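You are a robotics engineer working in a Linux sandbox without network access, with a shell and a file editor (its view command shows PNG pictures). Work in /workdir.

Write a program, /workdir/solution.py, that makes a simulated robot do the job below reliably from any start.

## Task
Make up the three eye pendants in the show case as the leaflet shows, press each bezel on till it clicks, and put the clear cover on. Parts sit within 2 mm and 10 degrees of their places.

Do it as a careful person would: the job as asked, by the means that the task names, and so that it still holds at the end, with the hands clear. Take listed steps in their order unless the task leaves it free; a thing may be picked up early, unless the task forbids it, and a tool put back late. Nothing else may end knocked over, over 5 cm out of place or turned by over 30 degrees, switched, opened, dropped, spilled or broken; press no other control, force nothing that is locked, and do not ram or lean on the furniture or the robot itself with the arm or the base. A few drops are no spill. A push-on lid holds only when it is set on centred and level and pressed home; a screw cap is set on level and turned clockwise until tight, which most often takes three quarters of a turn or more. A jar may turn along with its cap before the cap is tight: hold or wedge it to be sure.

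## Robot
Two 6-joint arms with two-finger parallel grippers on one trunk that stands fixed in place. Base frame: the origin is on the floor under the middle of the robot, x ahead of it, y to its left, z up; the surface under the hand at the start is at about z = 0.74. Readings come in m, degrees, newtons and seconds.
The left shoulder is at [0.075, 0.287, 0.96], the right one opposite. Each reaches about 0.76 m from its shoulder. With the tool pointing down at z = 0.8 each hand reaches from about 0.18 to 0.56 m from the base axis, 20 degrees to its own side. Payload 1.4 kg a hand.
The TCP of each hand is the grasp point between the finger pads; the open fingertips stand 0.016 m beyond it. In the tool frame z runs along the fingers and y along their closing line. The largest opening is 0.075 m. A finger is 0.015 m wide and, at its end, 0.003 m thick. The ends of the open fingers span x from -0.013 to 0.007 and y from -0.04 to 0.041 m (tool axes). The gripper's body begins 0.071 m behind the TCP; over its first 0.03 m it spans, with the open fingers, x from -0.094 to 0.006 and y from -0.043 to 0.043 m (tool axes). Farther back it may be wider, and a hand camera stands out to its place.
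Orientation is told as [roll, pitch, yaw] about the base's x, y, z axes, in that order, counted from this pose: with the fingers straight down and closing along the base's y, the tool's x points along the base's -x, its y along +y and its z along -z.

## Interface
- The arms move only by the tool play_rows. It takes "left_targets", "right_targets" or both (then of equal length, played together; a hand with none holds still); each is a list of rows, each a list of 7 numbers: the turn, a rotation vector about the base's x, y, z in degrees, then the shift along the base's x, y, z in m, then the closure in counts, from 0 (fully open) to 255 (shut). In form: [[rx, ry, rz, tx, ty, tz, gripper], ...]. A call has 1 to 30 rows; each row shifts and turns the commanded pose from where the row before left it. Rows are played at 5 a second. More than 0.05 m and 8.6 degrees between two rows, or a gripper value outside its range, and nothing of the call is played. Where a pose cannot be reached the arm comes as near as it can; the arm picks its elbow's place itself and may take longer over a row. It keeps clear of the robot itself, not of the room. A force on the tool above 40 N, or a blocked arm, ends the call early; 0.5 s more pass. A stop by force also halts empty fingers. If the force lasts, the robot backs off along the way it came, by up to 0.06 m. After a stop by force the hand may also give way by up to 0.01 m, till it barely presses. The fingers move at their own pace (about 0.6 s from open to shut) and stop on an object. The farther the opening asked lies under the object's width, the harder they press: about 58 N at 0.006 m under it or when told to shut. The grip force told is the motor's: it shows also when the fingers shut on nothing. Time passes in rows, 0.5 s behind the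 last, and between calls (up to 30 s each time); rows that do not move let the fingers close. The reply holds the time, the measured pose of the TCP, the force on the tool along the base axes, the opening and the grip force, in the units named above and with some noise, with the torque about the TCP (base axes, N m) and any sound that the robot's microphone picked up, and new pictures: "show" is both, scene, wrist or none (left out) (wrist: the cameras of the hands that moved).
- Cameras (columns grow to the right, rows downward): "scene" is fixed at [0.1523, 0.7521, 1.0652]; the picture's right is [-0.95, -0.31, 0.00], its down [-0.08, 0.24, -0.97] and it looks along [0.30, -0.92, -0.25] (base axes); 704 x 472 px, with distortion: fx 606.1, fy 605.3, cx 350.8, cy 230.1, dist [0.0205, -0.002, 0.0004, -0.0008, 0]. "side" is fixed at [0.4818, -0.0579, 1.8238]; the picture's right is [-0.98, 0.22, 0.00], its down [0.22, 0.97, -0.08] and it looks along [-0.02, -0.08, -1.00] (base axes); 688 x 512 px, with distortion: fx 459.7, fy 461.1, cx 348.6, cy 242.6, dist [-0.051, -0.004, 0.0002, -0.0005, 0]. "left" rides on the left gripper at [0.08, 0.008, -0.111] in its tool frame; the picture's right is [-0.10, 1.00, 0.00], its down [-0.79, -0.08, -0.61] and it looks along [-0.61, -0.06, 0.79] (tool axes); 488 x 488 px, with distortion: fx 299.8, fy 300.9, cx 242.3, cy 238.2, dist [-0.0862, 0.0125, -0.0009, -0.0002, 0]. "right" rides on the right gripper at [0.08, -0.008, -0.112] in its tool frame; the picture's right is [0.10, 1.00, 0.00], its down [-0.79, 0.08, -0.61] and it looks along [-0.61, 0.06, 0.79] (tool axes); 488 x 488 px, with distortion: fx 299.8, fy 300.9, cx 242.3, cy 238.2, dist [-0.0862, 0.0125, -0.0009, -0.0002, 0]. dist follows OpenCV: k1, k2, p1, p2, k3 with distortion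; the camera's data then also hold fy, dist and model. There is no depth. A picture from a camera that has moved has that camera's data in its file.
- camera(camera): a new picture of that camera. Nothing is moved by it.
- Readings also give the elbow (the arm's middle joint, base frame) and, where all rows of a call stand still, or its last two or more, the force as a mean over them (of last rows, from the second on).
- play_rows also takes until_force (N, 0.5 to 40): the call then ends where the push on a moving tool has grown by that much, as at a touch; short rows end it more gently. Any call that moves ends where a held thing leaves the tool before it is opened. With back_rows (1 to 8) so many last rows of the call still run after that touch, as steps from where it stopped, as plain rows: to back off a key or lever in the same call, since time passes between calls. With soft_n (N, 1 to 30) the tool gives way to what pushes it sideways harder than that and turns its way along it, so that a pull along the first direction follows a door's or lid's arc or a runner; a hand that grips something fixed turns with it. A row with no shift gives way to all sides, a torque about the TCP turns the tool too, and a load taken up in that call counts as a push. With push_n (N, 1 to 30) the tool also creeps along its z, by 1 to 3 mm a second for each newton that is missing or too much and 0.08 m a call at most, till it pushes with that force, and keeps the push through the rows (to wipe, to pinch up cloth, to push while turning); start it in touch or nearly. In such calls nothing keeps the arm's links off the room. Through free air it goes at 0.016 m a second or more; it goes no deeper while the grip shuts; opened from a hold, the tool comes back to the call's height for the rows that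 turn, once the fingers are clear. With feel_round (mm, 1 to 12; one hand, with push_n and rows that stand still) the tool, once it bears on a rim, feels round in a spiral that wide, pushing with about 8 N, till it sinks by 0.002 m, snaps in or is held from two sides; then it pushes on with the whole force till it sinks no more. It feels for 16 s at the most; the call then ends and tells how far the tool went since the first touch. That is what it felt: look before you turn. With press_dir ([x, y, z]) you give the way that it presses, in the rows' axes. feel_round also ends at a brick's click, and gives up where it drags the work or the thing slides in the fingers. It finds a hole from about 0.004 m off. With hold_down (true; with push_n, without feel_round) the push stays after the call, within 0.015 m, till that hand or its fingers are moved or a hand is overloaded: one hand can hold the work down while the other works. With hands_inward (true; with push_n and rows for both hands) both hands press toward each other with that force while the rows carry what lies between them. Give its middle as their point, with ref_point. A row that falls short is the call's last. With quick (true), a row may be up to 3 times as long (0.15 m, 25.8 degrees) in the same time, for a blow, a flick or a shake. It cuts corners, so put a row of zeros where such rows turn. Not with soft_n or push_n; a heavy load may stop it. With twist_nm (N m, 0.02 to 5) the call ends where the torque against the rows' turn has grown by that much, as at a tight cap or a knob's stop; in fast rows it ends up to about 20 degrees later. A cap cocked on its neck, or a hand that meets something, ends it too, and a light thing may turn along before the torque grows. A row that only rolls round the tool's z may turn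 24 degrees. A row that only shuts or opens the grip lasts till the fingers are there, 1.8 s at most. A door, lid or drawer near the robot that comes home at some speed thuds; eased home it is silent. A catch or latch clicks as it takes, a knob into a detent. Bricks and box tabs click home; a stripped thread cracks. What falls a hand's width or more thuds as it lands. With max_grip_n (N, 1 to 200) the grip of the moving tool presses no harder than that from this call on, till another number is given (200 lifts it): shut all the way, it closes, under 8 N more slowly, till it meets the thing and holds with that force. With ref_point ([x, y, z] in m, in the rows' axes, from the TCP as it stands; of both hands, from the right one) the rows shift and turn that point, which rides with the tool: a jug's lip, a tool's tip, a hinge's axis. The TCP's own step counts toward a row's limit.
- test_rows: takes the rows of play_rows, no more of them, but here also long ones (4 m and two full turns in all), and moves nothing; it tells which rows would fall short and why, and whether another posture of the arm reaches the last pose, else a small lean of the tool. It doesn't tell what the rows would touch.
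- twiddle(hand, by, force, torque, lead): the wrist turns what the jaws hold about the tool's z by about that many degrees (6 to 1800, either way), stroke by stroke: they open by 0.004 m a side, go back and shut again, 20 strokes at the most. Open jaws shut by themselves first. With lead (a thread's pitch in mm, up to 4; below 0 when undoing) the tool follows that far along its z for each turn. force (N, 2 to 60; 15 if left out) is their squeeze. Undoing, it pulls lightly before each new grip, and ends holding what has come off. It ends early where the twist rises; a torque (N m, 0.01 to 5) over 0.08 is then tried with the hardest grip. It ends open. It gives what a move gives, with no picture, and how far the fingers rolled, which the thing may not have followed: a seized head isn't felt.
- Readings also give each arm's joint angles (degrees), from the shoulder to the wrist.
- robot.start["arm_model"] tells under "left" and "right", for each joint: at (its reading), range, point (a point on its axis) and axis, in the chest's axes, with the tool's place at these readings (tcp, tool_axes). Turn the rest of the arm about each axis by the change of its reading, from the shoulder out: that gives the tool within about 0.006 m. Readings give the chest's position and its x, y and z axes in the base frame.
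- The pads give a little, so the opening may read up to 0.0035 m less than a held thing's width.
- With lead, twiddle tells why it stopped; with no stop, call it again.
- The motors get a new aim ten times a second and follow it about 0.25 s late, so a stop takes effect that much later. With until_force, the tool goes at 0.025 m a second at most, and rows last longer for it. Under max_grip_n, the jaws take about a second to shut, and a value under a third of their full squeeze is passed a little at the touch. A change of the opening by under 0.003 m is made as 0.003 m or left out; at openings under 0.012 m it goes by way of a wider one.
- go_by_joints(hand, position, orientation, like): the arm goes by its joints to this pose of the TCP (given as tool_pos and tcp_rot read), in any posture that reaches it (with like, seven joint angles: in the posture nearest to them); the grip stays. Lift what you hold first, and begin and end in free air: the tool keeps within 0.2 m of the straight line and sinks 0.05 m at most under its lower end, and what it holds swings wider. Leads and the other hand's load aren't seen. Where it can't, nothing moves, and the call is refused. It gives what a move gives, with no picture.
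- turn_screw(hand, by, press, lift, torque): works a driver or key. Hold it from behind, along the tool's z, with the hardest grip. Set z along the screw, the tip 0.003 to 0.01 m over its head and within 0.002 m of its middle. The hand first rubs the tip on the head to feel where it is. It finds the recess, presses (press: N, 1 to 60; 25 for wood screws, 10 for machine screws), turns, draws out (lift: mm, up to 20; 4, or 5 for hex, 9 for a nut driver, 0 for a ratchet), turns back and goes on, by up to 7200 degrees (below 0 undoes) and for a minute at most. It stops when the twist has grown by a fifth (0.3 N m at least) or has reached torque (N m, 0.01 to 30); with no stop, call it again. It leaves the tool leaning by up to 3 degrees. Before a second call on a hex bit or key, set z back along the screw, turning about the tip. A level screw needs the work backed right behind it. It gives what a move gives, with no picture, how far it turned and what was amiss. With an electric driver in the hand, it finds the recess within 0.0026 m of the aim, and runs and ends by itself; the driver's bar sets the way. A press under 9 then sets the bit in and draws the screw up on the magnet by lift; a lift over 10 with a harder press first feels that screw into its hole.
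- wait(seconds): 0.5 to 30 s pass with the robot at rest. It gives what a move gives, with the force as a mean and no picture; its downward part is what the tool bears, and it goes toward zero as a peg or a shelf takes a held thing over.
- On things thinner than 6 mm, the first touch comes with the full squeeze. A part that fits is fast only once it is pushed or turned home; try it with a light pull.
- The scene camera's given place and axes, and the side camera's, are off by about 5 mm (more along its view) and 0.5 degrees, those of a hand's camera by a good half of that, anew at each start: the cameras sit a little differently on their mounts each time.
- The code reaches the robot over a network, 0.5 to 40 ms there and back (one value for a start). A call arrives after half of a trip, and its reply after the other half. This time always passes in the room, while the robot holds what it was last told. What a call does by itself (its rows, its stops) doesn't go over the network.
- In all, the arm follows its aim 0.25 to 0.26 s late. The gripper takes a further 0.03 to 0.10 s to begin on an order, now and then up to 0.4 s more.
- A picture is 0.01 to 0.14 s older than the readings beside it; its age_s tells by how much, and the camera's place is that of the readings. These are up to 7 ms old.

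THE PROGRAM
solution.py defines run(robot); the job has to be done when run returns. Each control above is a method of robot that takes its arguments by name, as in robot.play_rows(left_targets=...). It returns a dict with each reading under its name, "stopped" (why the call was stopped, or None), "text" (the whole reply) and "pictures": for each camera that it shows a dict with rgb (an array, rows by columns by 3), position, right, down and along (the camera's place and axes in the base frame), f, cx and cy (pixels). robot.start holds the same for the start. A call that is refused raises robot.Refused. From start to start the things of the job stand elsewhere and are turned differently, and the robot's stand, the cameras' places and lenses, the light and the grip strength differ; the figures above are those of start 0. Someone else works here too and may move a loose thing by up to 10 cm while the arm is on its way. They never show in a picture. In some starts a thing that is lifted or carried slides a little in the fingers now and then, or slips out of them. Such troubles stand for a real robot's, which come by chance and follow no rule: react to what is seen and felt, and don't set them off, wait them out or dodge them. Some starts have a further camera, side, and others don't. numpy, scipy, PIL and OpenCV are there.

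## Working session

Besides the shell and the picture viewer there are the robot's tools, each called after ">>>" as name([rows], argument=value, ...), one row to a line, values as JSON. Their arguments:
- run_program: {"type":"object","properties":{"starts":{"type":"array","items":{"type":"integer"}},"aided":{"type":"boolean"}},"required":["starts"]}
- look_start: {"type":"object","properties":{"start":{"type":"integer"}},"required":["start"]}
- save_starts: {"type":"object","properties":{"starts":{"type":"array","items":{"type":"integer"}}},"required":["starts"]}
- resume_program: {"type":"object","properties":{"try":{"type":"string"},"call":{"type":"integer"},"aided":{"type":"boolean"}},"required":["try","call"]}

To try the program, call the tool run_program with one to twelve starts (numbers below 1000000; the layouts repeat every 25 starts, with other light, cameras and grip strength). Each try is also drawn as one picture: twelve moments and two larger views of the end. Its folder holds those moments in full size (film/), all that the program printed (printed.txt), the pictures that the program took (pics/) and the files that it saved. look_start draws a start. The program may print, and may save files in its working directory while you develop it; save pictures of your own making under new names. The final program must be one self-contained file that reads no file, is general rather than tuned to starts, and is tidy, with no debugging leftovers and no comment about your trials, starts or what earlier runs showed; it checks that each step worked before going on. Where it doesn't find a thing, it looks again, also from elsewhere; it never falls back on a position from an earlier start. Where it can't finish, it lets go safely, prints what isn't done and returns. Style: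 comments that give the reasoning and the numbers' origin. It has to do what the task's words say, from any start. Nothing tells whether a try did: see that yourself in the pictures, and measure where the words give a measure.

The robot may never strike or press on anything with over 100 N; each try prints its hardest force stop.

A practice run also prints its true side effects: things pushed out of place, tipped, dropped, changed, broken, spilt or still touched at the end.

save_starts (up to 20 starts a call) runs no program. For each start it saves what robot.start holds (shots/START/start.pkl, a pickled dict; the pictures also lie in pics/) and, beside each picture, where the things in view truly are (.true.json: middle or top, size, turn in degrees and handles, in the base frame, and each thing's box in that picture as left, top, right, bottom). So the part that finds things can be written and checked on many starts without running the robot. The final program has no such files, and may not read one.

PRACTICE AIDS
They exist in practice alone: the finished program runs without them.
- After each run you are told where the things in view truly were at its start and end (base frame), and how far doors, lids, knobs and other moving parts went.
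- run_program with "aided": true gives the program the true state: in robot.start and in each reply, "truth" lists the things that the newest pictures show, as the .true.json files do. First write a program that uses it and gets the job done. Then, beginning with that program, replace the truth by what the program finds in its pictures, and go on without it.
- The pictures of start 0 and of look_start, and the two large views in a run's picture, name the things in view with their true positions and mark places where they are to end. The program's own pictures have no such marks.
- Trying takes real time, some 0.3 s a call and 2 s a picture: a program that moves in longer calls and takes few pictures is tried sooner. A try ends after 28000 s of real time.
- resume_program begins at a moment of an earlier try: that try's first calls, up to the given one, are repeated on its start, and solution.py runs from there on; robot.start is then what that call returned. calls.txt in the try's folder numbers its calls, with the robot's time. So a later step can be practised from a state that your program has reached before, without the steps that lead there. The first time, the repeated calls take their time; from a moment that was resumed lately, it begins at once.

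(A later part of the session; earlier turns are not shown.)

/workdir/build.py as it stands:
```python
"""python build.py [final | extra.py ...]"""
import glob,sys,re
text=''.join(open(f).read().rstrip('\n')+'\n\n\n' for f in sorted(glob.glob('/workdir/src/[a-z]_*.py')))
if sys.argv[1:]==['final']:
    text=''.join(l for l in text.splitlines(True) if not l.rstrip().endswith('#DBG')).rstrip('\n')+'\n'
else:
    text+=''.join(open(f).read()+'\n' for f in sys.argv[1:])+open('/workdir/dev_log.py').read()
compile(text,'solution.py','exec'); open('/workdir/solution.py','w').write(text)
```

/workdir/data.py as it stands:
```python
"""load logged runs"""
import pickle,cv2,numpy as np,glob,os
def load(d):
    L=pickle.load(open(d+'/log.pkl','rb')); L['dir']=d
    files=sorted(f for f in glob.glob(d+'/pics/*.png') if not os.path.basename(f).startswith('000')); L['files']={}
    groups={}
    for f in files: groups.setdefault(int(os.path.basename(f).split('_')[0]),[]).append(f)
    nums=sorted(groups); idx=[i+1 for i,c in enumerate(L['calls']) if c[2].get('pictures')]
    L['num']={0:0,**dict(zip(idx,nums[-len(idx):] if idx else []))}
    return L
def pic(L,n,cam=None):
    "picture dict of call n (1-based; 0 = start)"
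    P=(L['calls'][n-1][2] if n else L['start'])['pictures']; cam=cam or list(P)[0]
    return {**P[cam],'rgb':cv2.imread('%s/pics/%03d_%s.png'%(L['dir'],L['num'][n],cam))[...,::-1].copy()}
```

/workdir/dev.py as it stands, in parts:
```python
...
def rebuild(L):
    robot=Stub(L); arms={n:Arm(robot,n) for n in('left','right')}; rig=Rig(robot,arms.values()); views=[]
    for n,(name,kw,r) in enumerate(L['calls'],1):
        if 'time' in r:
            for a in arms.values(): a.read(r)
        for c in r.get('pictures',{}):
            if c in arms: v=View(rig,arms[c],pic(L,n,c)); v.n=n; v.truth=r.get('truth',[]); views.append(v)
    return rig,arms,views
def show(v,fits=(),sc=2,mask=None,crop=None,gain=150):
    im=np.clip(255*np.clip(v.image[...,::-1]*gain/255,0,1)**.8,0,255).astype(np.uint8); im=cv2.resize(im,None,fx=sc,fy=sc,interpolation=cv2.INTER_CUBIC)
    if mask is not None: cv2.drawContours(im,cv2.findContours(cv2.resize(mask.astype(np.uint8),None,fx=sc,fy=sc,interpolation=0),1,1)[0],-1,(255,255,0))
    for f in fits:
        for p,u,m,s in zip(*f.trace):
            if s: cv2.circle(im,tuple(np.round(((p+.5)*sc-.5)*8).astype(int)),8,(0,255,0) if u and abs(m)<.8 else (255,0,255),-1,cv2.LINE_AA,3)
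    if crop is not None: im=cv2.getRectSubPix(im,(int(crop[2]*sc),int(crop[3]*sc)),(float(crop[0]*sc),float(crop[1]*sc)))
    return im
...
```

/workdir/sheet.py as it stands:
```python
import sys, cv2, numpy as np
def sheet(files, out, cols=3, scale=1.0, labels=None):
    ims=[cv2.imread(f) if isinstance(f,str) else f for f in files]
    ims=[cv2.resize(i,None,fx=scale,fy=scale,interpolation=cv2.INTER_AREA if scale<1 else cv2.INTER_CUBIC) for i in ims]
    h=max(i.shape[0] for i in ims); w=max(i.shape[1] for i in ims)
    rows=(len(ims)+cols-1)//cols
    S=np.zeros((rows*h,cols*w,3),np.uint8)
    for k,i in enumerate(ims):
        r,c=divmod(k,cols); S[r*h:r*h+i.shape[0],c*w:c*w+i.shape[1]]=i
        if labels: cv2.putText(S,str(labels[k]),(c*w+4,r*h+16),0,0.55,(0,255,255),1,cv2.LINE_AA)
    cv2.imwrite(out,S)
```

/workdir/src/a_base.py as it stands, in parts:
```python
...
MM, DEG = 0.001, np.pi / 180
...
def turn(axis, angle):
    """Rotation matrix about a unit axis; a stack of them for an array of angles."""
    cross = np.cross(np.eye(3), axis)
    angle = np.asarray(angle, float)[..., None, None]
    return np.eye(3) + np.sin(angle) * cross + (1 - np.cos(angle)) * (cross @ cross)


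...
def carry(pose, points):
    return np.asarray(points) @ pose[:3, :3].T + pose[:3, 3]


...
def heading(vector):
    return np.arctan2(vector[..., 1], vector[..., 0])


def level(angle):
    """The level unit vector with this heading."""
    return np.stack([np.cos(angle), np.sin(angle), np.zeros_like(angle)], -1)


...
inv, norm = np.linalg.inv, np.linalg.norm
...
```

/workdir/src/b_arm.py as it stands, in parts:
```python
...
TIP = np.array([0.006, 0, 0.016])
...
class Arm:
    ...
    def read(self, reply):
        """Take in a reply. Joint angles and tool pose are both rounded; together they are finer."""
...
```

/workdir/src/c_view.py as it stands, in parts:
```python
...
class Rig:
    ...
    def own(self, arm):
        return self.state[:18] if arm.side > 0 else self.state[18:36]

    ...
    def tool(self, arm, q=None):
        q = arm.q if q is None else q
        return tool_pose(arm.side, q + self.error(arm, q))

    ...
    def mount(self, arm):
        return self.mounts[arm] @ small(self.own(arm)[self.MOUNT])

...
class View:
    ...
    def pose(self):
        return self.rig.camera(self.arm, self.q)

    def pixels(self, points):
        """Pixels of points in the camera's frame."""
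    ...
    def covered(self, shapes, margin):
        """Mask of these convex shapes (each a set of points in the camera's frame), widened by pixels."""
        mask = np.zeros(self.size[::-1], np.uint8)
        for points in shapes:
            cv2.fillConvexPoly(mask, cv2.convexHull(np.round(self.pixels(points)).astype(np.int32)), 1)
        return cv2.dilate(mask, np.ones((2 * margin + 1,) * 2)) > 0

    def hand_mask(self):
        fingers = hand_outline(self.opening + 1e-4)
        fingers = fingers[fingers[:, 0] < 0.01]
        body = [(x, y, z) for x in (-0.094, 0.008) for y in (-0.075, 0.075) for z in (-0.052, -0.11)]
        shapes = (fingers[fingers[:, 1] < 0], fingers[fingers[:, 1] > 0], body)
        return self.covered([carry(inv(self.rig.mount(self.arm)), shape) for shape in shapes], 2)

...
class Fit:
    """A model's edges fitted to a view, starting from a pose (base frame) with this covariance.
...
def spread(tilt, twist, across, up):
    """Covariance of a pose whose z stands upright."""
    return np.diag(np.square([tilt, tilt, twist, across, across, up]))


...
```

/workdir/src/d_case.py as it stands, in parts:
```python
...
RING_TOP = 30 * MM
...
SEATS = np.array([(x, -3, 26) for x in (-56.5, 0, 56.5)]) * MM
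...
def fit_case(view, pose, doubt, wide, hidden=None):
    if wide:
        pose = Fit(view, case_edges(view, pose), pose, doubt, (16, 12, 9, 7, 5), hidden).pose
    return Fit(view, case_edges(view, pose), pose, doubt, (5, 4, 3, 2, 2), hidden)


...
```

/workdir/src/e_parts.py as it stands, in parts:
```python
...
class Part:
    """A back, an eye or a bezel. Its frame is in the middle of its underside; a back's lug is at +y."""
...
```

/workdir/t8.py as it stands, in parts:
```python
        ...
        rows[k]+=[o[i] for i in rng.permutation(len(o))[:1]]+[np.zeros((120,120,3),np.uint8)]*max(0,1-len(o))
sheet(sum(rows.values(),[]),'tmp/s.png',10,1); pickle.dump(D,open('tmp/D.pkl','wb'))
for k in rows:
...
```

```bash
cd /workdir
cut -c1-230 runs/013_start15/out.txt | head -150
```

```text
16 lug 0.86 144.0 145.0
16 gold back 0.87 0.94 [ 1.4  -2.08 -2.33]
16  plan 265.0 5.0 2.32
19  hover 0.91 1.0 [ 0.22 -4.27 -2.18]
20   aim 0 [-2.12  3.53  0.02]
21   aim 1 [0.8  1.51 0.03]
22  sunk [1.98 1.47 1.89] [-3.1  1.4  2.8]
23  sunk [2.24 1.21 2.14] [-1.4  0.5  4. ]
24  eased [2.47 1.86 2.4 ] [ 2.1 -0.7  1.8]
25  gripped [-0.25  2.77  2.  ] 37.7 22.3
27  lug 0.61 0.0
27  in hand 0.69 0.81 [-0.67  0.   16.6 ] [ 2.68  0.18 16.43] 37.7
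30  case 0.9 212 [ 0.22  0.06  0.1  -0.37  0.91  0.2 ]
30  psi 69.78 [ 47.1   17.57 121.7   36.2  -17.1  -70.09]
31   aim 0 [ 0.02 -1.51  0.12]
32   aim 1 [1.69 0.21 0.18]
33   aim 2 [ 0.4  -0.17  0.14]
34  landed [ 3.29 -1.45  2.37] [-1.3 -2.6  6.3]
36  pulled 1 [ 1.22 -1.99  2.72] [-0.8  0.3  2. ]
37  pulled 2 [-2.36 -2.03  2.72] [-0.9  1.6  1.6]
38  pulled 3 [-5.18 -1.05  2.72] [-0.5  2.2  0.8]
40  relaxed [-3.63 -1.    2.97] [-0.4 -0.8  0.5]
41  opened [-2.87 -2.95  3.66] 44.6
43 DONE gold back case [0.323, -0.071, 0.755] -3.0 [('back', [-55, 2, 30], 0, -3)]
45 lug 0.55 -94.5 -94.0
45 silver back 0.73 0.83 [-4.87 -2.23 -0.36]
45  plan 335.0 10.0 1.75
48  hover 0.79 0.88 [-4.86 -2.5   0.28]
49   aim 0 [-0.98  1.76  0.  ]
50   aim 1 [-1.28  0.58  0.02]
51  sunk [-0.48  0.85  1.06] [-2.6 -1.   3.8]
52  sunk [-0.51  0.95  1.3 ] [0.6 1.2 3.9]
53  eased [-0.78  1.12  1.18] [-0.3  0.2  1.1]
54  gripped [-1.07  0.82  1.1 ] 37.7 23.0
56  lug 0.31 -0.0
56  in hand 0.46 0.74 [ 0.94  0.   16.9 ] [ 1.78  0.38 16.67] 37.7
58  case 0.86 269 [ 0.19 -0.03  0.15  0.14  0.33  0.18]
58  psi 27.14 [ 38.61  19.09 120.6   22.7  -11.7  -25.71]
59   aim 0 [ 2.65 -0.42  0.15]
60   aim 1 [1.02 0.52 0.17]
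61  landed [ 5.74 -1.29  2.26] [-0.8 -1.3  5.2]
63  pulled 1 [ 4.94 -2.78  2.43] [0.8 1.4 3.4]
64  pulled 2 [ 4.18 -3.72  2.12] [-0.2  1.   4.7]
65  pulled 3 [ 3.11 -4.38  1.97] [0.5 1.7 4.4]
67  relaxed [ 4.54 -3.8   2.75] [-0.6 -0.6  2.3]
68  opened [ 5.31 -6.04  3.61] 44.9
70 DONE silver back case [0.323, -0.071, 0.755] -3.0 [('back', [-55, 2, 30], 0, -3), ('back', [4, 5, 33], 8, -4)]
72 lug 0.9 7.5 7.0
72 black back 0.94 0.96 [-1.02 -8.52 -1.05]
72  plan 50.0 5.0 0.57
75  hover 0.92 0.96 [-0.29 -5.83 -0.81]
76   aim 0 [ 2.98 -1.35  0.06]
77   aim 1 [ 1.04 -1.22  0.09]
78  sunk [ 1.91 -0.98  1.55] [-0.7 -0.4  3.7]
79  sunk [ 1.91 -0.98  1.55] [-0.6 -0.7  3.8]
80  eased [ 2.   -0.83  1.83] [-1.2 -1.4  2.3]
81  gripped [ 1.1  -0.7   1.85] 37.5 22.7
83  lug 0.2 1.5
83  in hand 0.76 0.86 [ 2.23  0.   16.33] [ 3.2   0.16 16.46] 37.5
85  case 0.74 209 [-0.06 -0.03  0.02  0.   -0.25 -0.48]
85  psi 3.11 [ 34.21  30.29 102.65  32.24  -4.1   -4.11]
86   aim 0 [-1.01 -0.28  0.12]
87  landed [4.26 0.16 2.48] [-1.6 -0.2  3.9]
89  pulled 1 [3.88 0.1  2.66] [ 0.2 -0.5  3.4]
90  pulled 2 [ 3.63 -0.22  2.61] [0.1 1.1 4.4]
91  pulled 3 [ 2.91 -0.21  2.29] [0.9 1.3 4.3]
93  relaxed [3.76 0.27 2.97] [ 0.1 -0.4  1.8]
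94  opened [4.55 0.47 3.52] 44.6
96 DONE black back case [0.323, -0.071, 0.755] -3.0 [('back', [-55, 2, 30], 0, -3), ('back', [4, 5, 33], 8, -4), ('back', [59, 5, 33], 8, -3)]
98 green eye 0.96 1.0 [-1.57 -5.11  0.34]
98  plan 10.0 10.0 0.38
101  hover 0.98 1.0 [-1.27 -4.08  0.38]
102   aim 0 [0.63 0.73 0.05]
103  sunk [1.44 1.18 0.54] [-2.4 -0.1  4.4]
104  sunk [1.29 1.45 0.68] [-2.7  0.4  0.7]
105  eased [1.41 1.63 0.9 ] [2.6 0.7 3.9]
106  gripped [1.38 1.25 0.73] 29.0 23.0
108  in hand 0.82 0.67 [ 3.79  0.   16.42] [ 5.33  0.16 16.32] 28.8
110  case None None [ 0.  0. -0.  0.  0.  0.]
110  psi -6.64 [ 46.64  15.44 124.3   26.13  -1.71   5.4 ]
111   aim 0 [-0.64 -2.16  0.2 ]
112   aim 1 [1.71 0.54 0.19]
113   aim 2 [1.59 0.04 0.19]
114   aim 3 [ 0.77 -0.73  0.21]
115  landed [ 3.77 -0.6   2.83] [-1.5 -1.3  5.2]
117  pulled 1 [ 3.66 -1.21  3.01] [0.1 0.5 4.3]
118  pulled 2 [ 3.22 -1.12  2.8 ] [1.  1.2 4.1]
119  pulled 3 [ 2.5  -0.49  2.69] [0.8 0.8 5. ]
121  relaxed [ 3.75 -0.56  3.3 ] [0.  0.  3.3]
122  opened [ 3.99 -0.7   3.59] 35.9
124 DONE green eye case [0.323, -0.071, 0.755] -3.0 [('back', [-55, 2, 30], 0, -3), (' eye', [-53, -1, 40], 7, -24), ('back', [4, 5, 33], 8, -4), ('back', [59, 5, 33], 8, -3)]
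124 skip blue eye
126 orange eye 0.93 1.0 [ 0.1  -2.34  1.37]
126  plan 40.0 5.0 0.16
129  hover 0.93 1.0 [-0.15 -1.65  2.87]
130   aim 0 [1.29 1.05 0.04]
131  sunk [0.88 1.74 0.45] [-0.1 -1.5  4.5]
132  sunk [0.83 1.69 0.51] [-0.4 -0.6  3.2]
133  eased [0.52 2.41 0.51] [-1.4 -0.9  1.7]
134  gripped [0.21 2.75 0.32] 29.0 21.1
136  in hand 0.81 0.77 [ 3.99  0.   16.19] [ 5.11  0.16 16.31] 29.0
138  case 0.8 225 [ 0.01 -0.04 -0.06  0.25 -0.38 -0.23]
138  psi -4.11 [34.11 35.1  95.02 40.8  -2.69  2.79]
139   aim 0 [-0.46  1.12  0.14]
140  landed [5.24 1.48 5.08] [-2.3 -1.   4.9]
142  pulled 1 [4.81 1.98 5.42] [0.  1.  2.7]
143  pulled 2 [-2.61  1.77  4.44] [1.8 1.3 3.7]
144  pulled 3 [-11.08   2.08   3.34] [2.4 0.5 4.5]
146  relaxed [-9.78  1.95  3.7 ] [ 0.3 -0.4  0.6]
147  opened [-10.03   2.08   3.67] 35.9
149 DONE orange eye case [0.323, -0.071, 0.755] -3.0 [('back', [-55, 2, 30], 0, -3), (' eye', [-53, -1, 40], 7, -24), ('back', [4, 5, 33], 8, -4), ('back', [56, 2, 30], 0, -2), (' eye', [53, -4, 40], 7, -79)]
151 gold bezel 0.86 0.89 [-0.79 -3.44 -2.27]
151  plan 355.0 25.0 1.63
154  hover 0.9 0.93 [ 0.06 -3.81 -2.07]
155   aim 0 [ 1.22 -0.02  0.07]
156  sunk [ 2.87 -0.07  2.82] [-1.7  0.9  3.4]
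157  sunk [3.02 0.02 3.1 ] [-2.5  0.8  4.1]
158  eased [2.8  0.62 2.98] [2.3 0.6 5.1]
159  gripped [ 2.59 -0.65  2.77] 39.3 20.8
161  in hand 0.68 0.59 [ 5.67  0.   16.16] [ 8.96  0.23 14.93] 39.3
163  case None None [ 0.  0.  0. -0.  0.  0.]
163  psi -2.03 [ 47.03   8.2  136.22  10.5   -2.23   0.91]
164   aim 0 [0.52 0.   0.24]
165  landed [4.83 0.37 3.1 ] [-2.2 -2.   5.4]
167  pressed 3 [ 4.78 -0.04  3.28] [-0.4 -0.2  5.4] False
168 cpu 2.82
```

```bash
cd /workdir; cat > pv.py <<'E'
"python pv.py dir n1 n2 ... [-c cx,cy,w,h] [-s scale] [-k cols]: montage of a run's pictures"
import sys,glob,cv2,numpy as np
from sheet import sheet
a=sys.argv[1:]; o={'-c':'244,170,300,300','-s':'1.3','-k':'4'}
for k in o:
    if k in a: i=a.index(k); o[k]=a[i+1]; del a[i:i+2]
cx,cy,w,h=map(int,o['-c'].split(',')); ims=[]
for n in a[1:]:
    f=glob.glob('%s/pics/%03d_*.png'%(a[0],int(n)))[0]; im=cv2.getRectSubPix(cv2.imread(f),(w,h),(cx,cy)).astype(float)
    ims.append(np.clip(255*(im/np.percentile(im,99.5))**.75,0,255).astype(np.uint8))
sheet(ims,'tmp/s.png',int(o['-k']),float(o['-s']),a[1:])
E
python pv.py runs/013_start15 27 30 35 39 43 62 66 70 88 92 116 120
```

```text
Traceback (most recent call last):
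  File "/workdir/pv.py", line 9, in <module>
    f=glob.glob('%s/pics/%03d_*.png'%(a[0],int(n)))[0]; im=cv2.getRectSubPix(cv2.imread(f),(w,h),(cx,cy)).astype(float)
      ~~~~~~~~~~~~~~~~~~~~~~~~~~~~~~~~~~~~~~~~~~~~~^^^
IndexError: list index out of range
```

View /workdir/tmp/s.png

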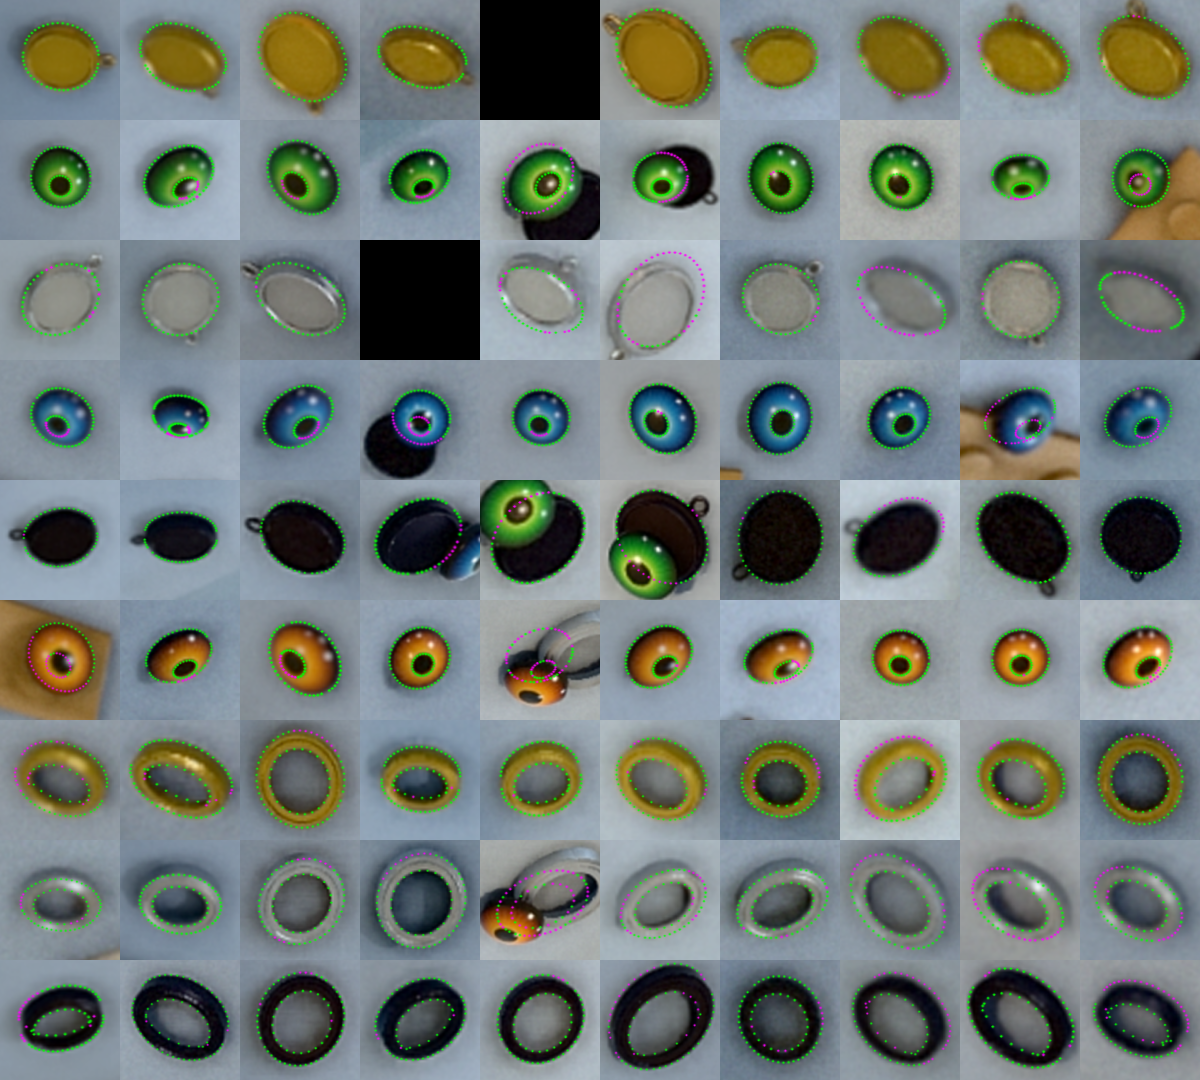

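```bash
cd /workdir; cut -c1-200 runs/013_start23/out.txt | grep -v " aim\|eased\|lug" | head -150
```

```text
16 gold back 0.92 1.0 [-3.69 -2.95 -1.01]
16  plan 355.0 25.0 2.33
19  hover 0.91 0.96 [-3.31 -3.28 -0.41]
21  sunk [ 0.48 -0.08  1.76] [-1.5  1.5  1.6]
22  sunk [0.38 0.19 1.61] [-2.3  0.6  3.8]
24  gripped [ 0.49 -0.03  1.66] 37.7 21.0
26  in hand 0.77 0.97 [ 3.72  0.   17.06] [ 5.56  0.21 16.55] 37.7
28  case 0.91 272 [ 0.14  0.23  0.05 -1.25  1.14  1.4 ]
28  psi -15.82 [23.79 43.21 86.05 16.65 10.7  12.82]
30  landed [ 4.3  -0.15  1.36] [-1.5 -0.9  2.3]
32  pulled 1 [3.88 0.2  1.34] [1.4 0.9 3.1]
33  pulled 2 [3.65 1.19 1.05] [-1.9 -0.6  4. ]
34  pulled 3 [3.39 1.64 0.81] [ 0.5 -1.4  5.5]
36  relaxed [4.69 0.34 1.51] [-2.2 -0.3 -0.2]
37  opened [4.71 0.43 1.6 ] 44.7
39 DONE gold back case [0.556, -0.166, 0.755] -85.0 [('back', [-57, 7, 34], 9, -4)]
41 silver back 0.65 0.54 [-6.95 -6.46 -0.05]
41  plan 10.0 5.0 0.86
44  hover 0.78 0.77 [-4.4  -5.31  0.98]
46  sunk [ 2.01 -2.06  1.99] [-0.9  0.8  4.9]
47  sunk [ 2.16 -1.83  2.2 ] [-1.4  0.7  2.6]
49  gripped [ 2.62 -2.25  2.33] 37.6 22.7
51  in hand 0.38 0.73 [ 4.24  0.   16.14] [ 5.92 -0.63 16.08] 37.6
53  case 0.84 281 [ 0.14  0.09 -0.05  0.75  0.26  0.42]
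53  psi -24.73 [16.09 60.35 49.54 57.02  7.8  23.61]
58  landed [3.82 1.84 2.14] [-2.5  0.2  2.7]
60  pulled 1 [2.68 3.9  2.24] [ 2.8 -0.2  4.5]
61  pulled 2 [1.96 4.77 1.7 ] [ 0.8 -0.5  3.7]
62  pulled 3 [0.59 5.34 1.78] [ 0.3 -1.6  4.2]
64  relaxed [1.96 4.41 2.5 ] [-0.9  0.2  1. ]
65  opened [1.97 4.17 2.58] 44.6
67 DONE silver back case [0.556, -0.166, 0.755] -85.0 [('back', [-57, 7, 34], 9, -4), ('back', [-1, 6, 34], 9, -3)]
69 black back 0.91 0.98 [-3.41 -3.98 -0.05]
69  plan 15.0 5.0 0.4
72  hover 0.92 0.96 [-2.65 -3.27  0.27]
74  sunk [1.39 0.13 1.62] [-1.5  0.1  4.9]
75  sunk [ 1.5  -0.12  1.77] [0.6 0.3 3.6]
77  gripped [ 1.82 -0.7   2.09] 37.8 21.3
79  in hand 0.74 0.84 [ 3.64  0.   16.22] [ 4.56  0.18 16.31] 37.8
81  case 0.73 252 [ 0.21 -0.09  0.08 -0.66  0.14  0.6 ]
81  psi -8.48 [ 9.39 57.89 55.3  53.1   3.9   8.09]
84  landed [ 4.49 -1.32  1.32] [-3.1 -0.6  1.2]
86  pulled 1 [ 2.28 -1.15  1.31] [-2.1 -0.3  1.1]
87  pulled 2 [ 0.08 -0.53  1.31] [1.9 0.2 3.1]
88  pulled 3 [-1.5  -0.39  1.03] [1.6 0.4 3.5]
90  relaxed [-0.39 -1.42  1.51] [-1.7 -0.8  0.4]
91  opened [-0.13 -2.8   2.1 ] 44.9
93 DONE black back case [0.556, -0.166, 0.755] -85.0 [('back', [-57, 7, 34], 9, -4), ('back', [-1, 6, 34], 9, -3), ('back', [56, 1, 30], 0, -3)]
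95 green eye 0.85 0.76 [-0.49  2.55  1.53]
95  plan 45.0 15.0 0.71
98  hover 0.86 0.79 [-0.38  3.08  3.33]
100  sunk [1.11 1.3  3.22] [-2.6 -0.2  3.8]
101  sunk [1.3  1.5  3.68] [0.3 1.4 3.9]
103  gripped [0.61 1.9  3.36] 28.9 21.0
105  in hand 0.82 0.62 [ 4.22  0.   16.48] [ 7.7   0.01 15.69] 28.9
107  case 0.74 262 [ 1.38  0.34  0.07 -0.6   1.72  0.39]
107  psi 3.1 [21.9  56.75 55.7  47.77  1.11 -3.  ]
112  landed [ 4.81 -1.45  5.89] [-2.2 -0.6  2.6]
114  pulled 1 [ 4.26 -2.22  5.87] [-1.5 -0.7  2.7]
115  pulled 2 [-3.16 -1.85  2.7 ] [-2.3 -0.3  2.1]
116  pulled 3 [-4.2  -2.09  2.4 ] [-0.7 -0.1  2.7]
118  relaxed [-3.46 -1.97  3.62] [0.8 1.1 0.3]
119  opened [-3.51 -2.05  3.44] 35.7
121 DONE green eye case [0.556, -0.166, 0.755] -85.0 [('back', [-56, 2, 30], 0, -3), (' eye', [-56, -3, 38], 0, -23), ('back', [-1, 6, 34], 9, -3), ('back', [56, 1, 30], 0, -3)]
123 blue eye 0.84 0.71 [1.69 7.4  1.15]
123  plan 50.0 40.0 4.16
126  hover 0.79 0.72 [0.44 8.15 3.32]
128  sunk [2.5  0.44 4.5 ] [-2.3 -3.5  3.3]
129  sunk [2.72 0.52 4.65] [-1.7 -2.8  1.5]
131  gripped [ 2.76 -0.02  4.27] 27.9 21.1
133  in hand 0.21 0.18 [ 5.98  0.   16.03] [ 6.68 -0.02 15.33] 27.9
135  case None None [ 0.  0.  0. -0. -0.  0.]
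135  psi 4.92 [ 15.08  35.84 105.32  -4.98  -1.58  -3.59]
138 cpu 2.53
```

```bash
cd /workdir; python - <<'E'
s=open('pv.py').read()
s=s.replace("f=glob.glob('%s/pics/%03d_*.png'%(a[0],int(n)))[0]; im=cv2.getRectSubPix(cv2.imread(f),(w,h),(cx,cy)).astype(float)","im=cv2.getRectSubPix(pic(L,int(n))['rgb'][...,::-1].copy(),(w,h),(cx,cy)).astype(float)").replace("ims=[]","ims=[]; L=load(a[0])").replace("from sheet import sheet","from sheet import sheet\nfrom data import *")
open('pv.py','w').write(s)
E
rm -f tmp/s.png; python pv.py runs/013_start15 27 30 35 39 43 62 66 70 88 92 116 120; ls runs/013_start15/pics | grep png | tr '\n' ' ' | cut -c1-400
```

```text
000_left.png 000_right.png 000_scene.png 000_side.png 005_right.png 007_right.png 010_right.png 012_right.png 015_right.png 017_right.png 020_right.png 024_right.png 033_right.png 038_right.png 044_right.png 048_right.png 053_right.png 056_right.png 059_right.png 069_right.png 072_right.png 076_right.png 081_right.png 086_right.png 088_right.png 092_right.png 101_right.png 104_right.png 107_right.
```

View /workdir/tmp/s.png

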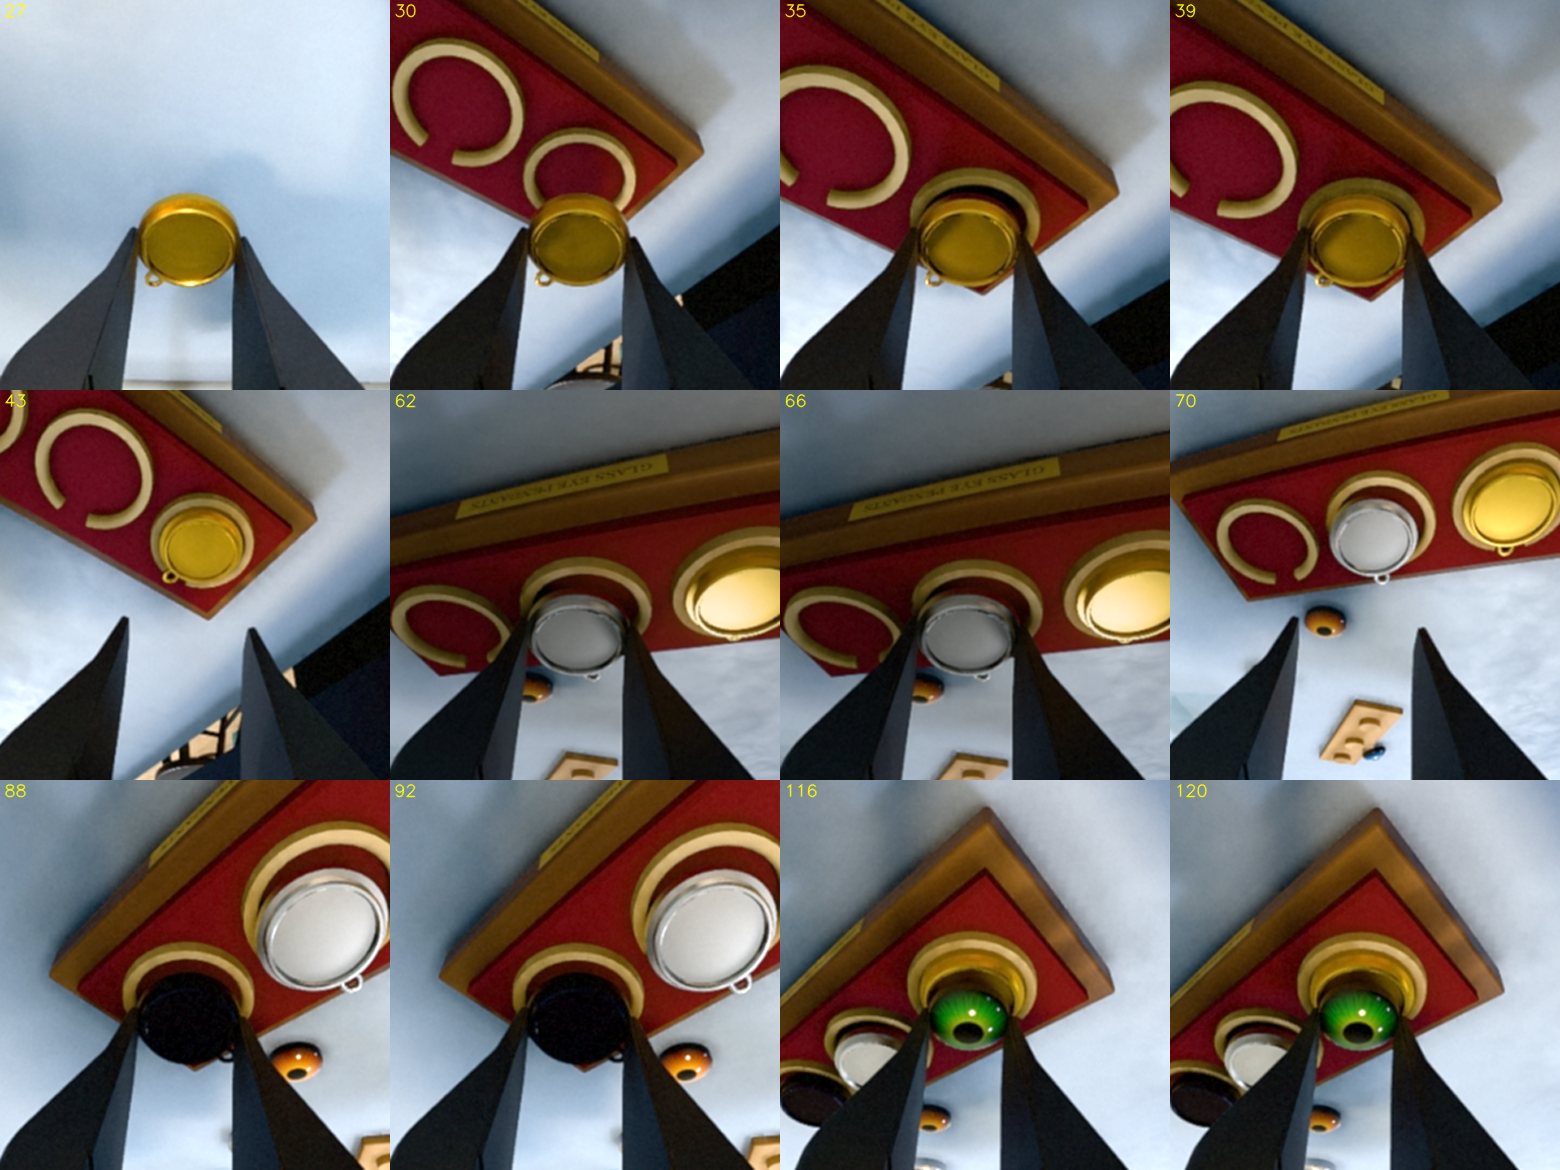

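```bash
cd /workdir
cat >> dev.py <<'E'
def replay(d):
    "views with the rig state that the run had then"
    L=load(d); rig,arms,views=rebuild(L); S={n:k['rig'] for n,a,k in L['notes'] if 'rig' in k}
    def each():
        for v in views:
            if v.n in S: rig.state=S[v.n].copy()
            v.hand=v.hand_mask(); yield v
    return L,rig,each()
E
cat > t9.py <<'E'
from dev import *
for d in('runs/013_start15','runs/013_start23'):
    L,rig,views=replay(d); N={n:a for n,a,k in L['notes'] if a and a[0] in(' landed',' pulled')}; H={n:k for n,a,k in L['notes'] if k.get('stage')=='held'}
    for v in views:
        if v.n in H: held=inv(rig.tool(v.arm,v.q))@H[v.n]['pose']; part=Part(*H[v.n]['part'].split()[::-1],0)
        if v.n-1 in N:
            hid=v.hand|v.covered([carry(inv(rig.mount(v.arm))@held,np.vstack([level(np.linspace(0,6.3,20))*(part.radius+.002)+z*Z for z in(0,.012)]))],2)
            f=fit_case(v,rig.case,spread(.3*DEG,.5*DEG,3*MM,3*MM),False,hid); T=inv(f.pose)@rig.tool(v.arm,v.q); k=np.argmin(np.abs(SEATS[:,0]-T[0,3]))
            p=carry(T,held[:3,3])-[*SEATS[k,:2],RING_TOP if part.kind=='back' else .0345]; y=heading(-T[:3,0]); print(v.n,part.name,round(f.share,2),'vision',turn(Z,-y)@p*1e3,'reading',N[v.n-1][-2],'tips',(carry(T,TIP+np.outer([-1,1],Y)*.021)[:,2]-RING_TOP)*1e3)
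    print(rig.own(v.arm)[12:]*np.repeat([1/DEG,1e3],3))
E
python t9.py
```

```text
35 gold back 0.95 vision [ 2.76 -1.94  3.02] reading [ 3.29 -1.45  2.37] tips [2.72 2.47]
39 gold back 0.97 vision [-1.81 -1.12  3.05] reading [-5.18 -1.05  2.72] tips [2.72 2.66]
62 silver back 0.8 vision [ 5.55 -1.87  3.19] reading [ 5.74 -1.29  2.26] tips [2.52 2.16]
66 silver back 0.8 vision [ 4.61 -2.57  3.08] reading [ 3.11 -4.38  1.97] tips [2.58 1.93]
88 black back 0.74 vision [4.36 0.64 3.  ] reading [4.26 0.16 2.48] tips [2.61 2.8 ]
92 black back 0.73 vision [3.87 0.72 2.77] reading [ 2.91 -0.21  2.29] tips [2.4  2.59]
116 green eye 0.71 vision [ 3.42 -0.64  2.73] reading [ 3.77 -0.6   2.83] tips [7.39 7.33]
120 green eye 0.71 vision [ 3.11 -0.64  2.81] reading [ 2.5  -0.49  2.69] tips [7.47 7.42]
141 orange eye 0.71 vision [5.26 1.06 5.88] reading [5.24 1.48 5.08] tips [10.49 10.54]
145 orange eye 0.67 vision [-10.23   0.18   3.49] reading [-11.08   2.08   3.34] tips [8.19 8.15]
166 gold bezel 0.67 vision [ 4.32 -1.01  0.08] reading [4.83 0.37 3.1 ] tips [4.92 4.93]
[ 0.18  0.12 -0.02  1.9  -0.76  1.35]
31 gold back 0.85 vision [ 4.03 -0.12  2.02] reading [ 4.3  -0.15  1.36] tips [2.2  2.23]
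35 gold back 0.82 vision [3.98 0.01 2.02] reading [3.39 1.64 0.81] tips [2.19 2.26]
59 silver back 0.82 vision [4.07 1.24 2.47] reading [3.82 1.84 2.14] tips [2.44 2.61]
63 silver back 0.81 vision [2.96 1.78 2.52] reading [0.59 5.34 1.78] tips [2.45 2.7 ]
85 black back 0.74 vision [ 4.63 -1.11  2.17] reading [ 4.49 -1.32  1.32] tips [2.01 2.18]
89 black back 0.74 vision [-0.14 -1.61  1.91] reading [-1.5  -0.39  1.03] tips [1.82 1.91]
113 green eye 0.8 vision [ 4.51 -1.49  6.41] reading [ 4.81 -1.45  5.89] tips [11.39 11.03]
117 green eye 0.73 vision [-3.68 -0.93  3.32] reading [-4.2  -2.09  2.4 ] tips [8.17 7.95]
[ 0.16  0.24 -0.11 -1.18 -1.83  0.11]
```

```bash
cd /workdir; cat > t10.py <<'E'
from dev import *
ims=[]
for d in('runs/013_start15','runs/013_start23'):
    L,rig,views=replay(d); H={n:k for n,a,k in L['notes'] if k.get('stage')=='held'}
    for v in views:
        if v.n in H:
            part=Part(*H[v.n]['part'].split()[::-1],0); P=H[v.n]['pose']
            f=Fit(v,part.edges,P,spread(1*DEG,1e-3,6*MM,6*MM),(4,3,2,2,1.5,1.5)); tool=rig.tool(v.arm,v.q); y=heading(-tool[:3,0])
            print(v.n,part.name,round(f.share,2),'lean',round(np.arccos(-tool[2,2])/DEG),turn(Z,-y)@(f.pose[:3,3]-carry(tool,TIP))*1e3,turn(Z,-y)@(P[:3,3]-carry(tool,TIP))*1e3)
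            im=show(v,[f],4,crop=(244,215,130,110)); 
            for p in v.pixels(carry(inv(rig.mount(v.arm)),TIP+np.outer([-1,1],Y)*(v.opening/2+1.5*MM))): cv2.circle(im,tuple(np.round((p-[244,215])*4+[260+1.5,220+1.5]).astype(int)),3,(0,0,255),-1)
            ims.append(im)
sheet([ims[i] for i in(0,1,2,3,5,6,8,9,10)],'tmp/s.png',3)
E
python t10.py
```

```text
27 gold back 0.89 lean 5 [ 3.95  0.23 -0.96] [ 3.34  0.17 -0.12]
56 silver back 0.79 lean 10 [3.45 0.25 0.87] [4.27 0.38 0.09]
83 black back 0.97 lean 5 [ 3.55  0.22 -1.26] [ 2.83  0.16 -0.2 ]
108 green eye 0.92 lean 11 [ 3.75  0.28 -3.38] [ 0.72  0.15 -0.18]
136 orange eye 0.92 lean 5 [ 3.11  0.26 -3.13] [ 0.91  0.16 -0.22]
161 gold bezel 0.8 lean 25 [-0.28  0.31 -2.48] [-3.13  0.24 -0.3 ]
26 gold back 1.0 lean 25 [ 1.82  0.28 -1.15] [ 0.63  0.21 -0.32]
51 silver back 0.76 lean 6 [ 0.65 -0.67 -0.86] [ 0.09 -0.64 -0.06]
79 black back 1.0 lean 6 [ 2.15  0.29 -1.21] [ 1.46  0.18 -0.16]
105 green eye 0.94 lean 16 [ 2.29  0.39 -3.65] [-1.72  0.01 -0.15]
133 blue eye 0.22 lean 41 [-0.23  1.05 -0.03] [-0.95 -0.03  0.06]
```

View /workdir/tmp/s.png

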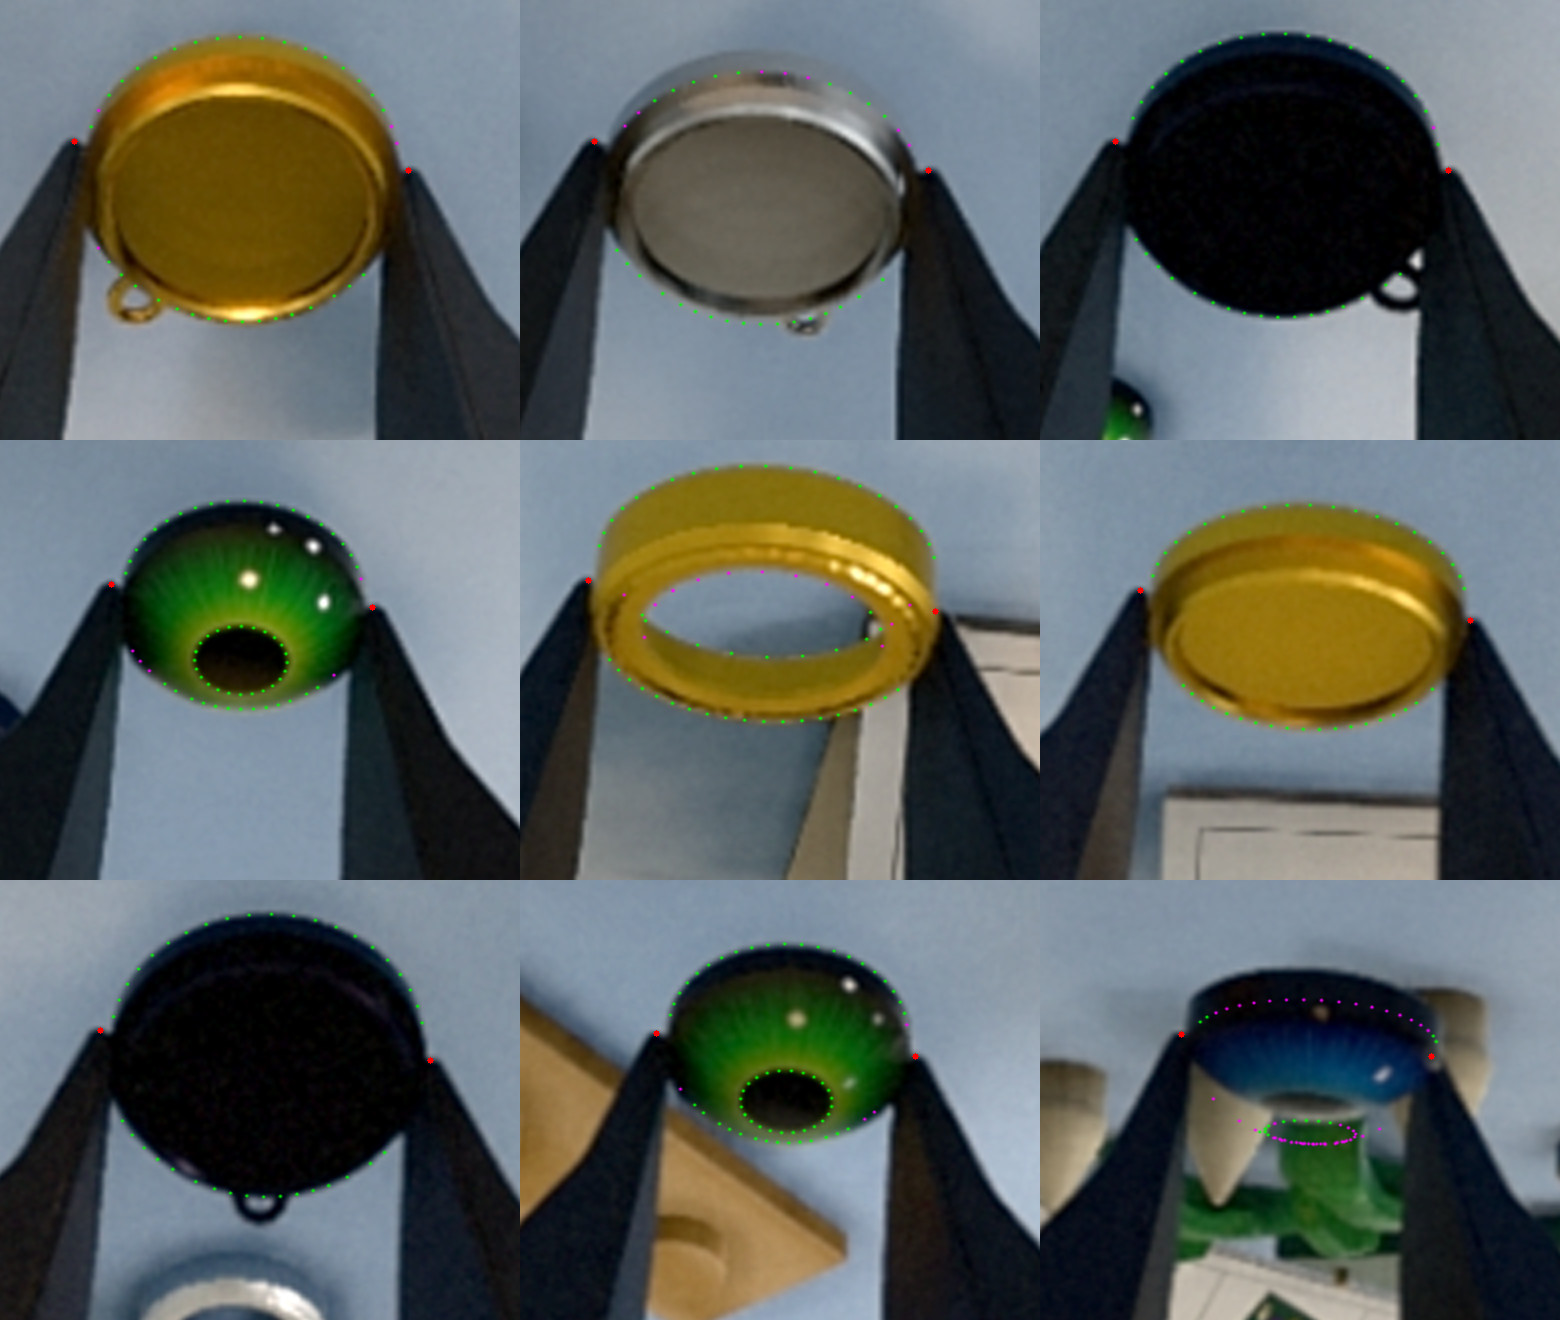

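```bash
cd /workdir; python - <<'E'
import pickle,numpy as np
np.set_printoptions(precision=2,suppress=True)
R=pickle.load(open('tmp/rigs.pkl','rb')); M=np.array([s[k:k+6] for s,_ in R.values() for k in(12,30)])*np.repeat([57.3,1e3],3); print(M.mean(0),M.std(0))
G=np.array([s[k:k+12] for s,_ in R.values() for k in(0,18)])*57.3; print(G.mean(0),G.std(0))
E
grep -n "out of reach" -r runs/013_start15/calls.txt | cut -c1-400; python - <<'E'
import sys; sys.path.insert(0,'/workdir')
from data import *
L=load('/workdir/runs/013_start15'); print(L['calls'][-1][2]['text'][:900]); print(np.round(L['calls'][-1][1]['right_targets'],3))
E
```

```text
[-0.09  0.04 -0.03  0.69 -1.77  1.76] [0.12 0.13 0.15 1.42 2.16 2.83]
[-0.01 -0.94 -0.09  0.23 -0.59 -0.64  0.    0.07 -0.01  0.53  1.38  0.  ] [0.94 0.32 0.42 1.69 1.23 2.18 0.   0.01 0.01 0.05 0.27 0.  ]
time: 220.1
left_tool_pos: [0.3145, 0.3541, 0.9707]
left_tcp_rot: [0.0, 0.0, 12.0]
left_wrist_force: [0.1, 0.3, 0.8]
left_moment: [0.02, -0.03, 0.0]
left_gripper_width: 0.075
left_grasp_force: 0.1
left_joint angles: [-12.0, 7.0, 0.0, 99.3, 73.7, 90.0, 0.0]
left_elbow: [0.1111, 0.3111, 1.222]
right_tool_pos: [0.2696, -0.0631, 0.7898]
right_tcp_rot: [2.8, -26.0, 46.0]
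right_wrist_force: [0.3, 0.2, 6.9]
right_moment: [0.0, -0.02, 0.0]
right_gripper_width: 0.0393
right_grasp_force: 21.1
right_joint angles: [47.2, 14.4, 0.0, 138.5, 1.1, 87.7, 1.0]
right_elbow: [0.1178, -0.2368, 1.216]
right hand out of reach, approached as far as the arm can: row 1 (row 1: the arm would meet the robot's body; short by 0.003 m and 1.0 degrees)
right joints allow a turn about the tool's z of: [0.0, -60.0]
chest position: [-0.0001, 0.0001, 0.9599]
chest axes: [[1.0, 0.0, 0.0001], [0.0, 1.0, 0.0], [-0.0001, 0.0, 
[[-1.144e+00  8.520e-01  4.000e-03 -4.000e-03 -5.000e-03 -5.000e-03
   2.550e+02]
 [-1.143e+00  8.530e-01  8.000e-03 -4.000e-03 -5.000e-03 -4.000e-03
   2.550e+02]
 [-1.142e+00  8.540e-01  1.200e-02 -4.000e-03 -5.000e-03 -4.000e-03
   2.550e+02]
 [-0.000e+00 -0.000e+00 -0.000e+00  0.000e+00  0.000e+00  0.000e+00
   2.550e+02]]
```

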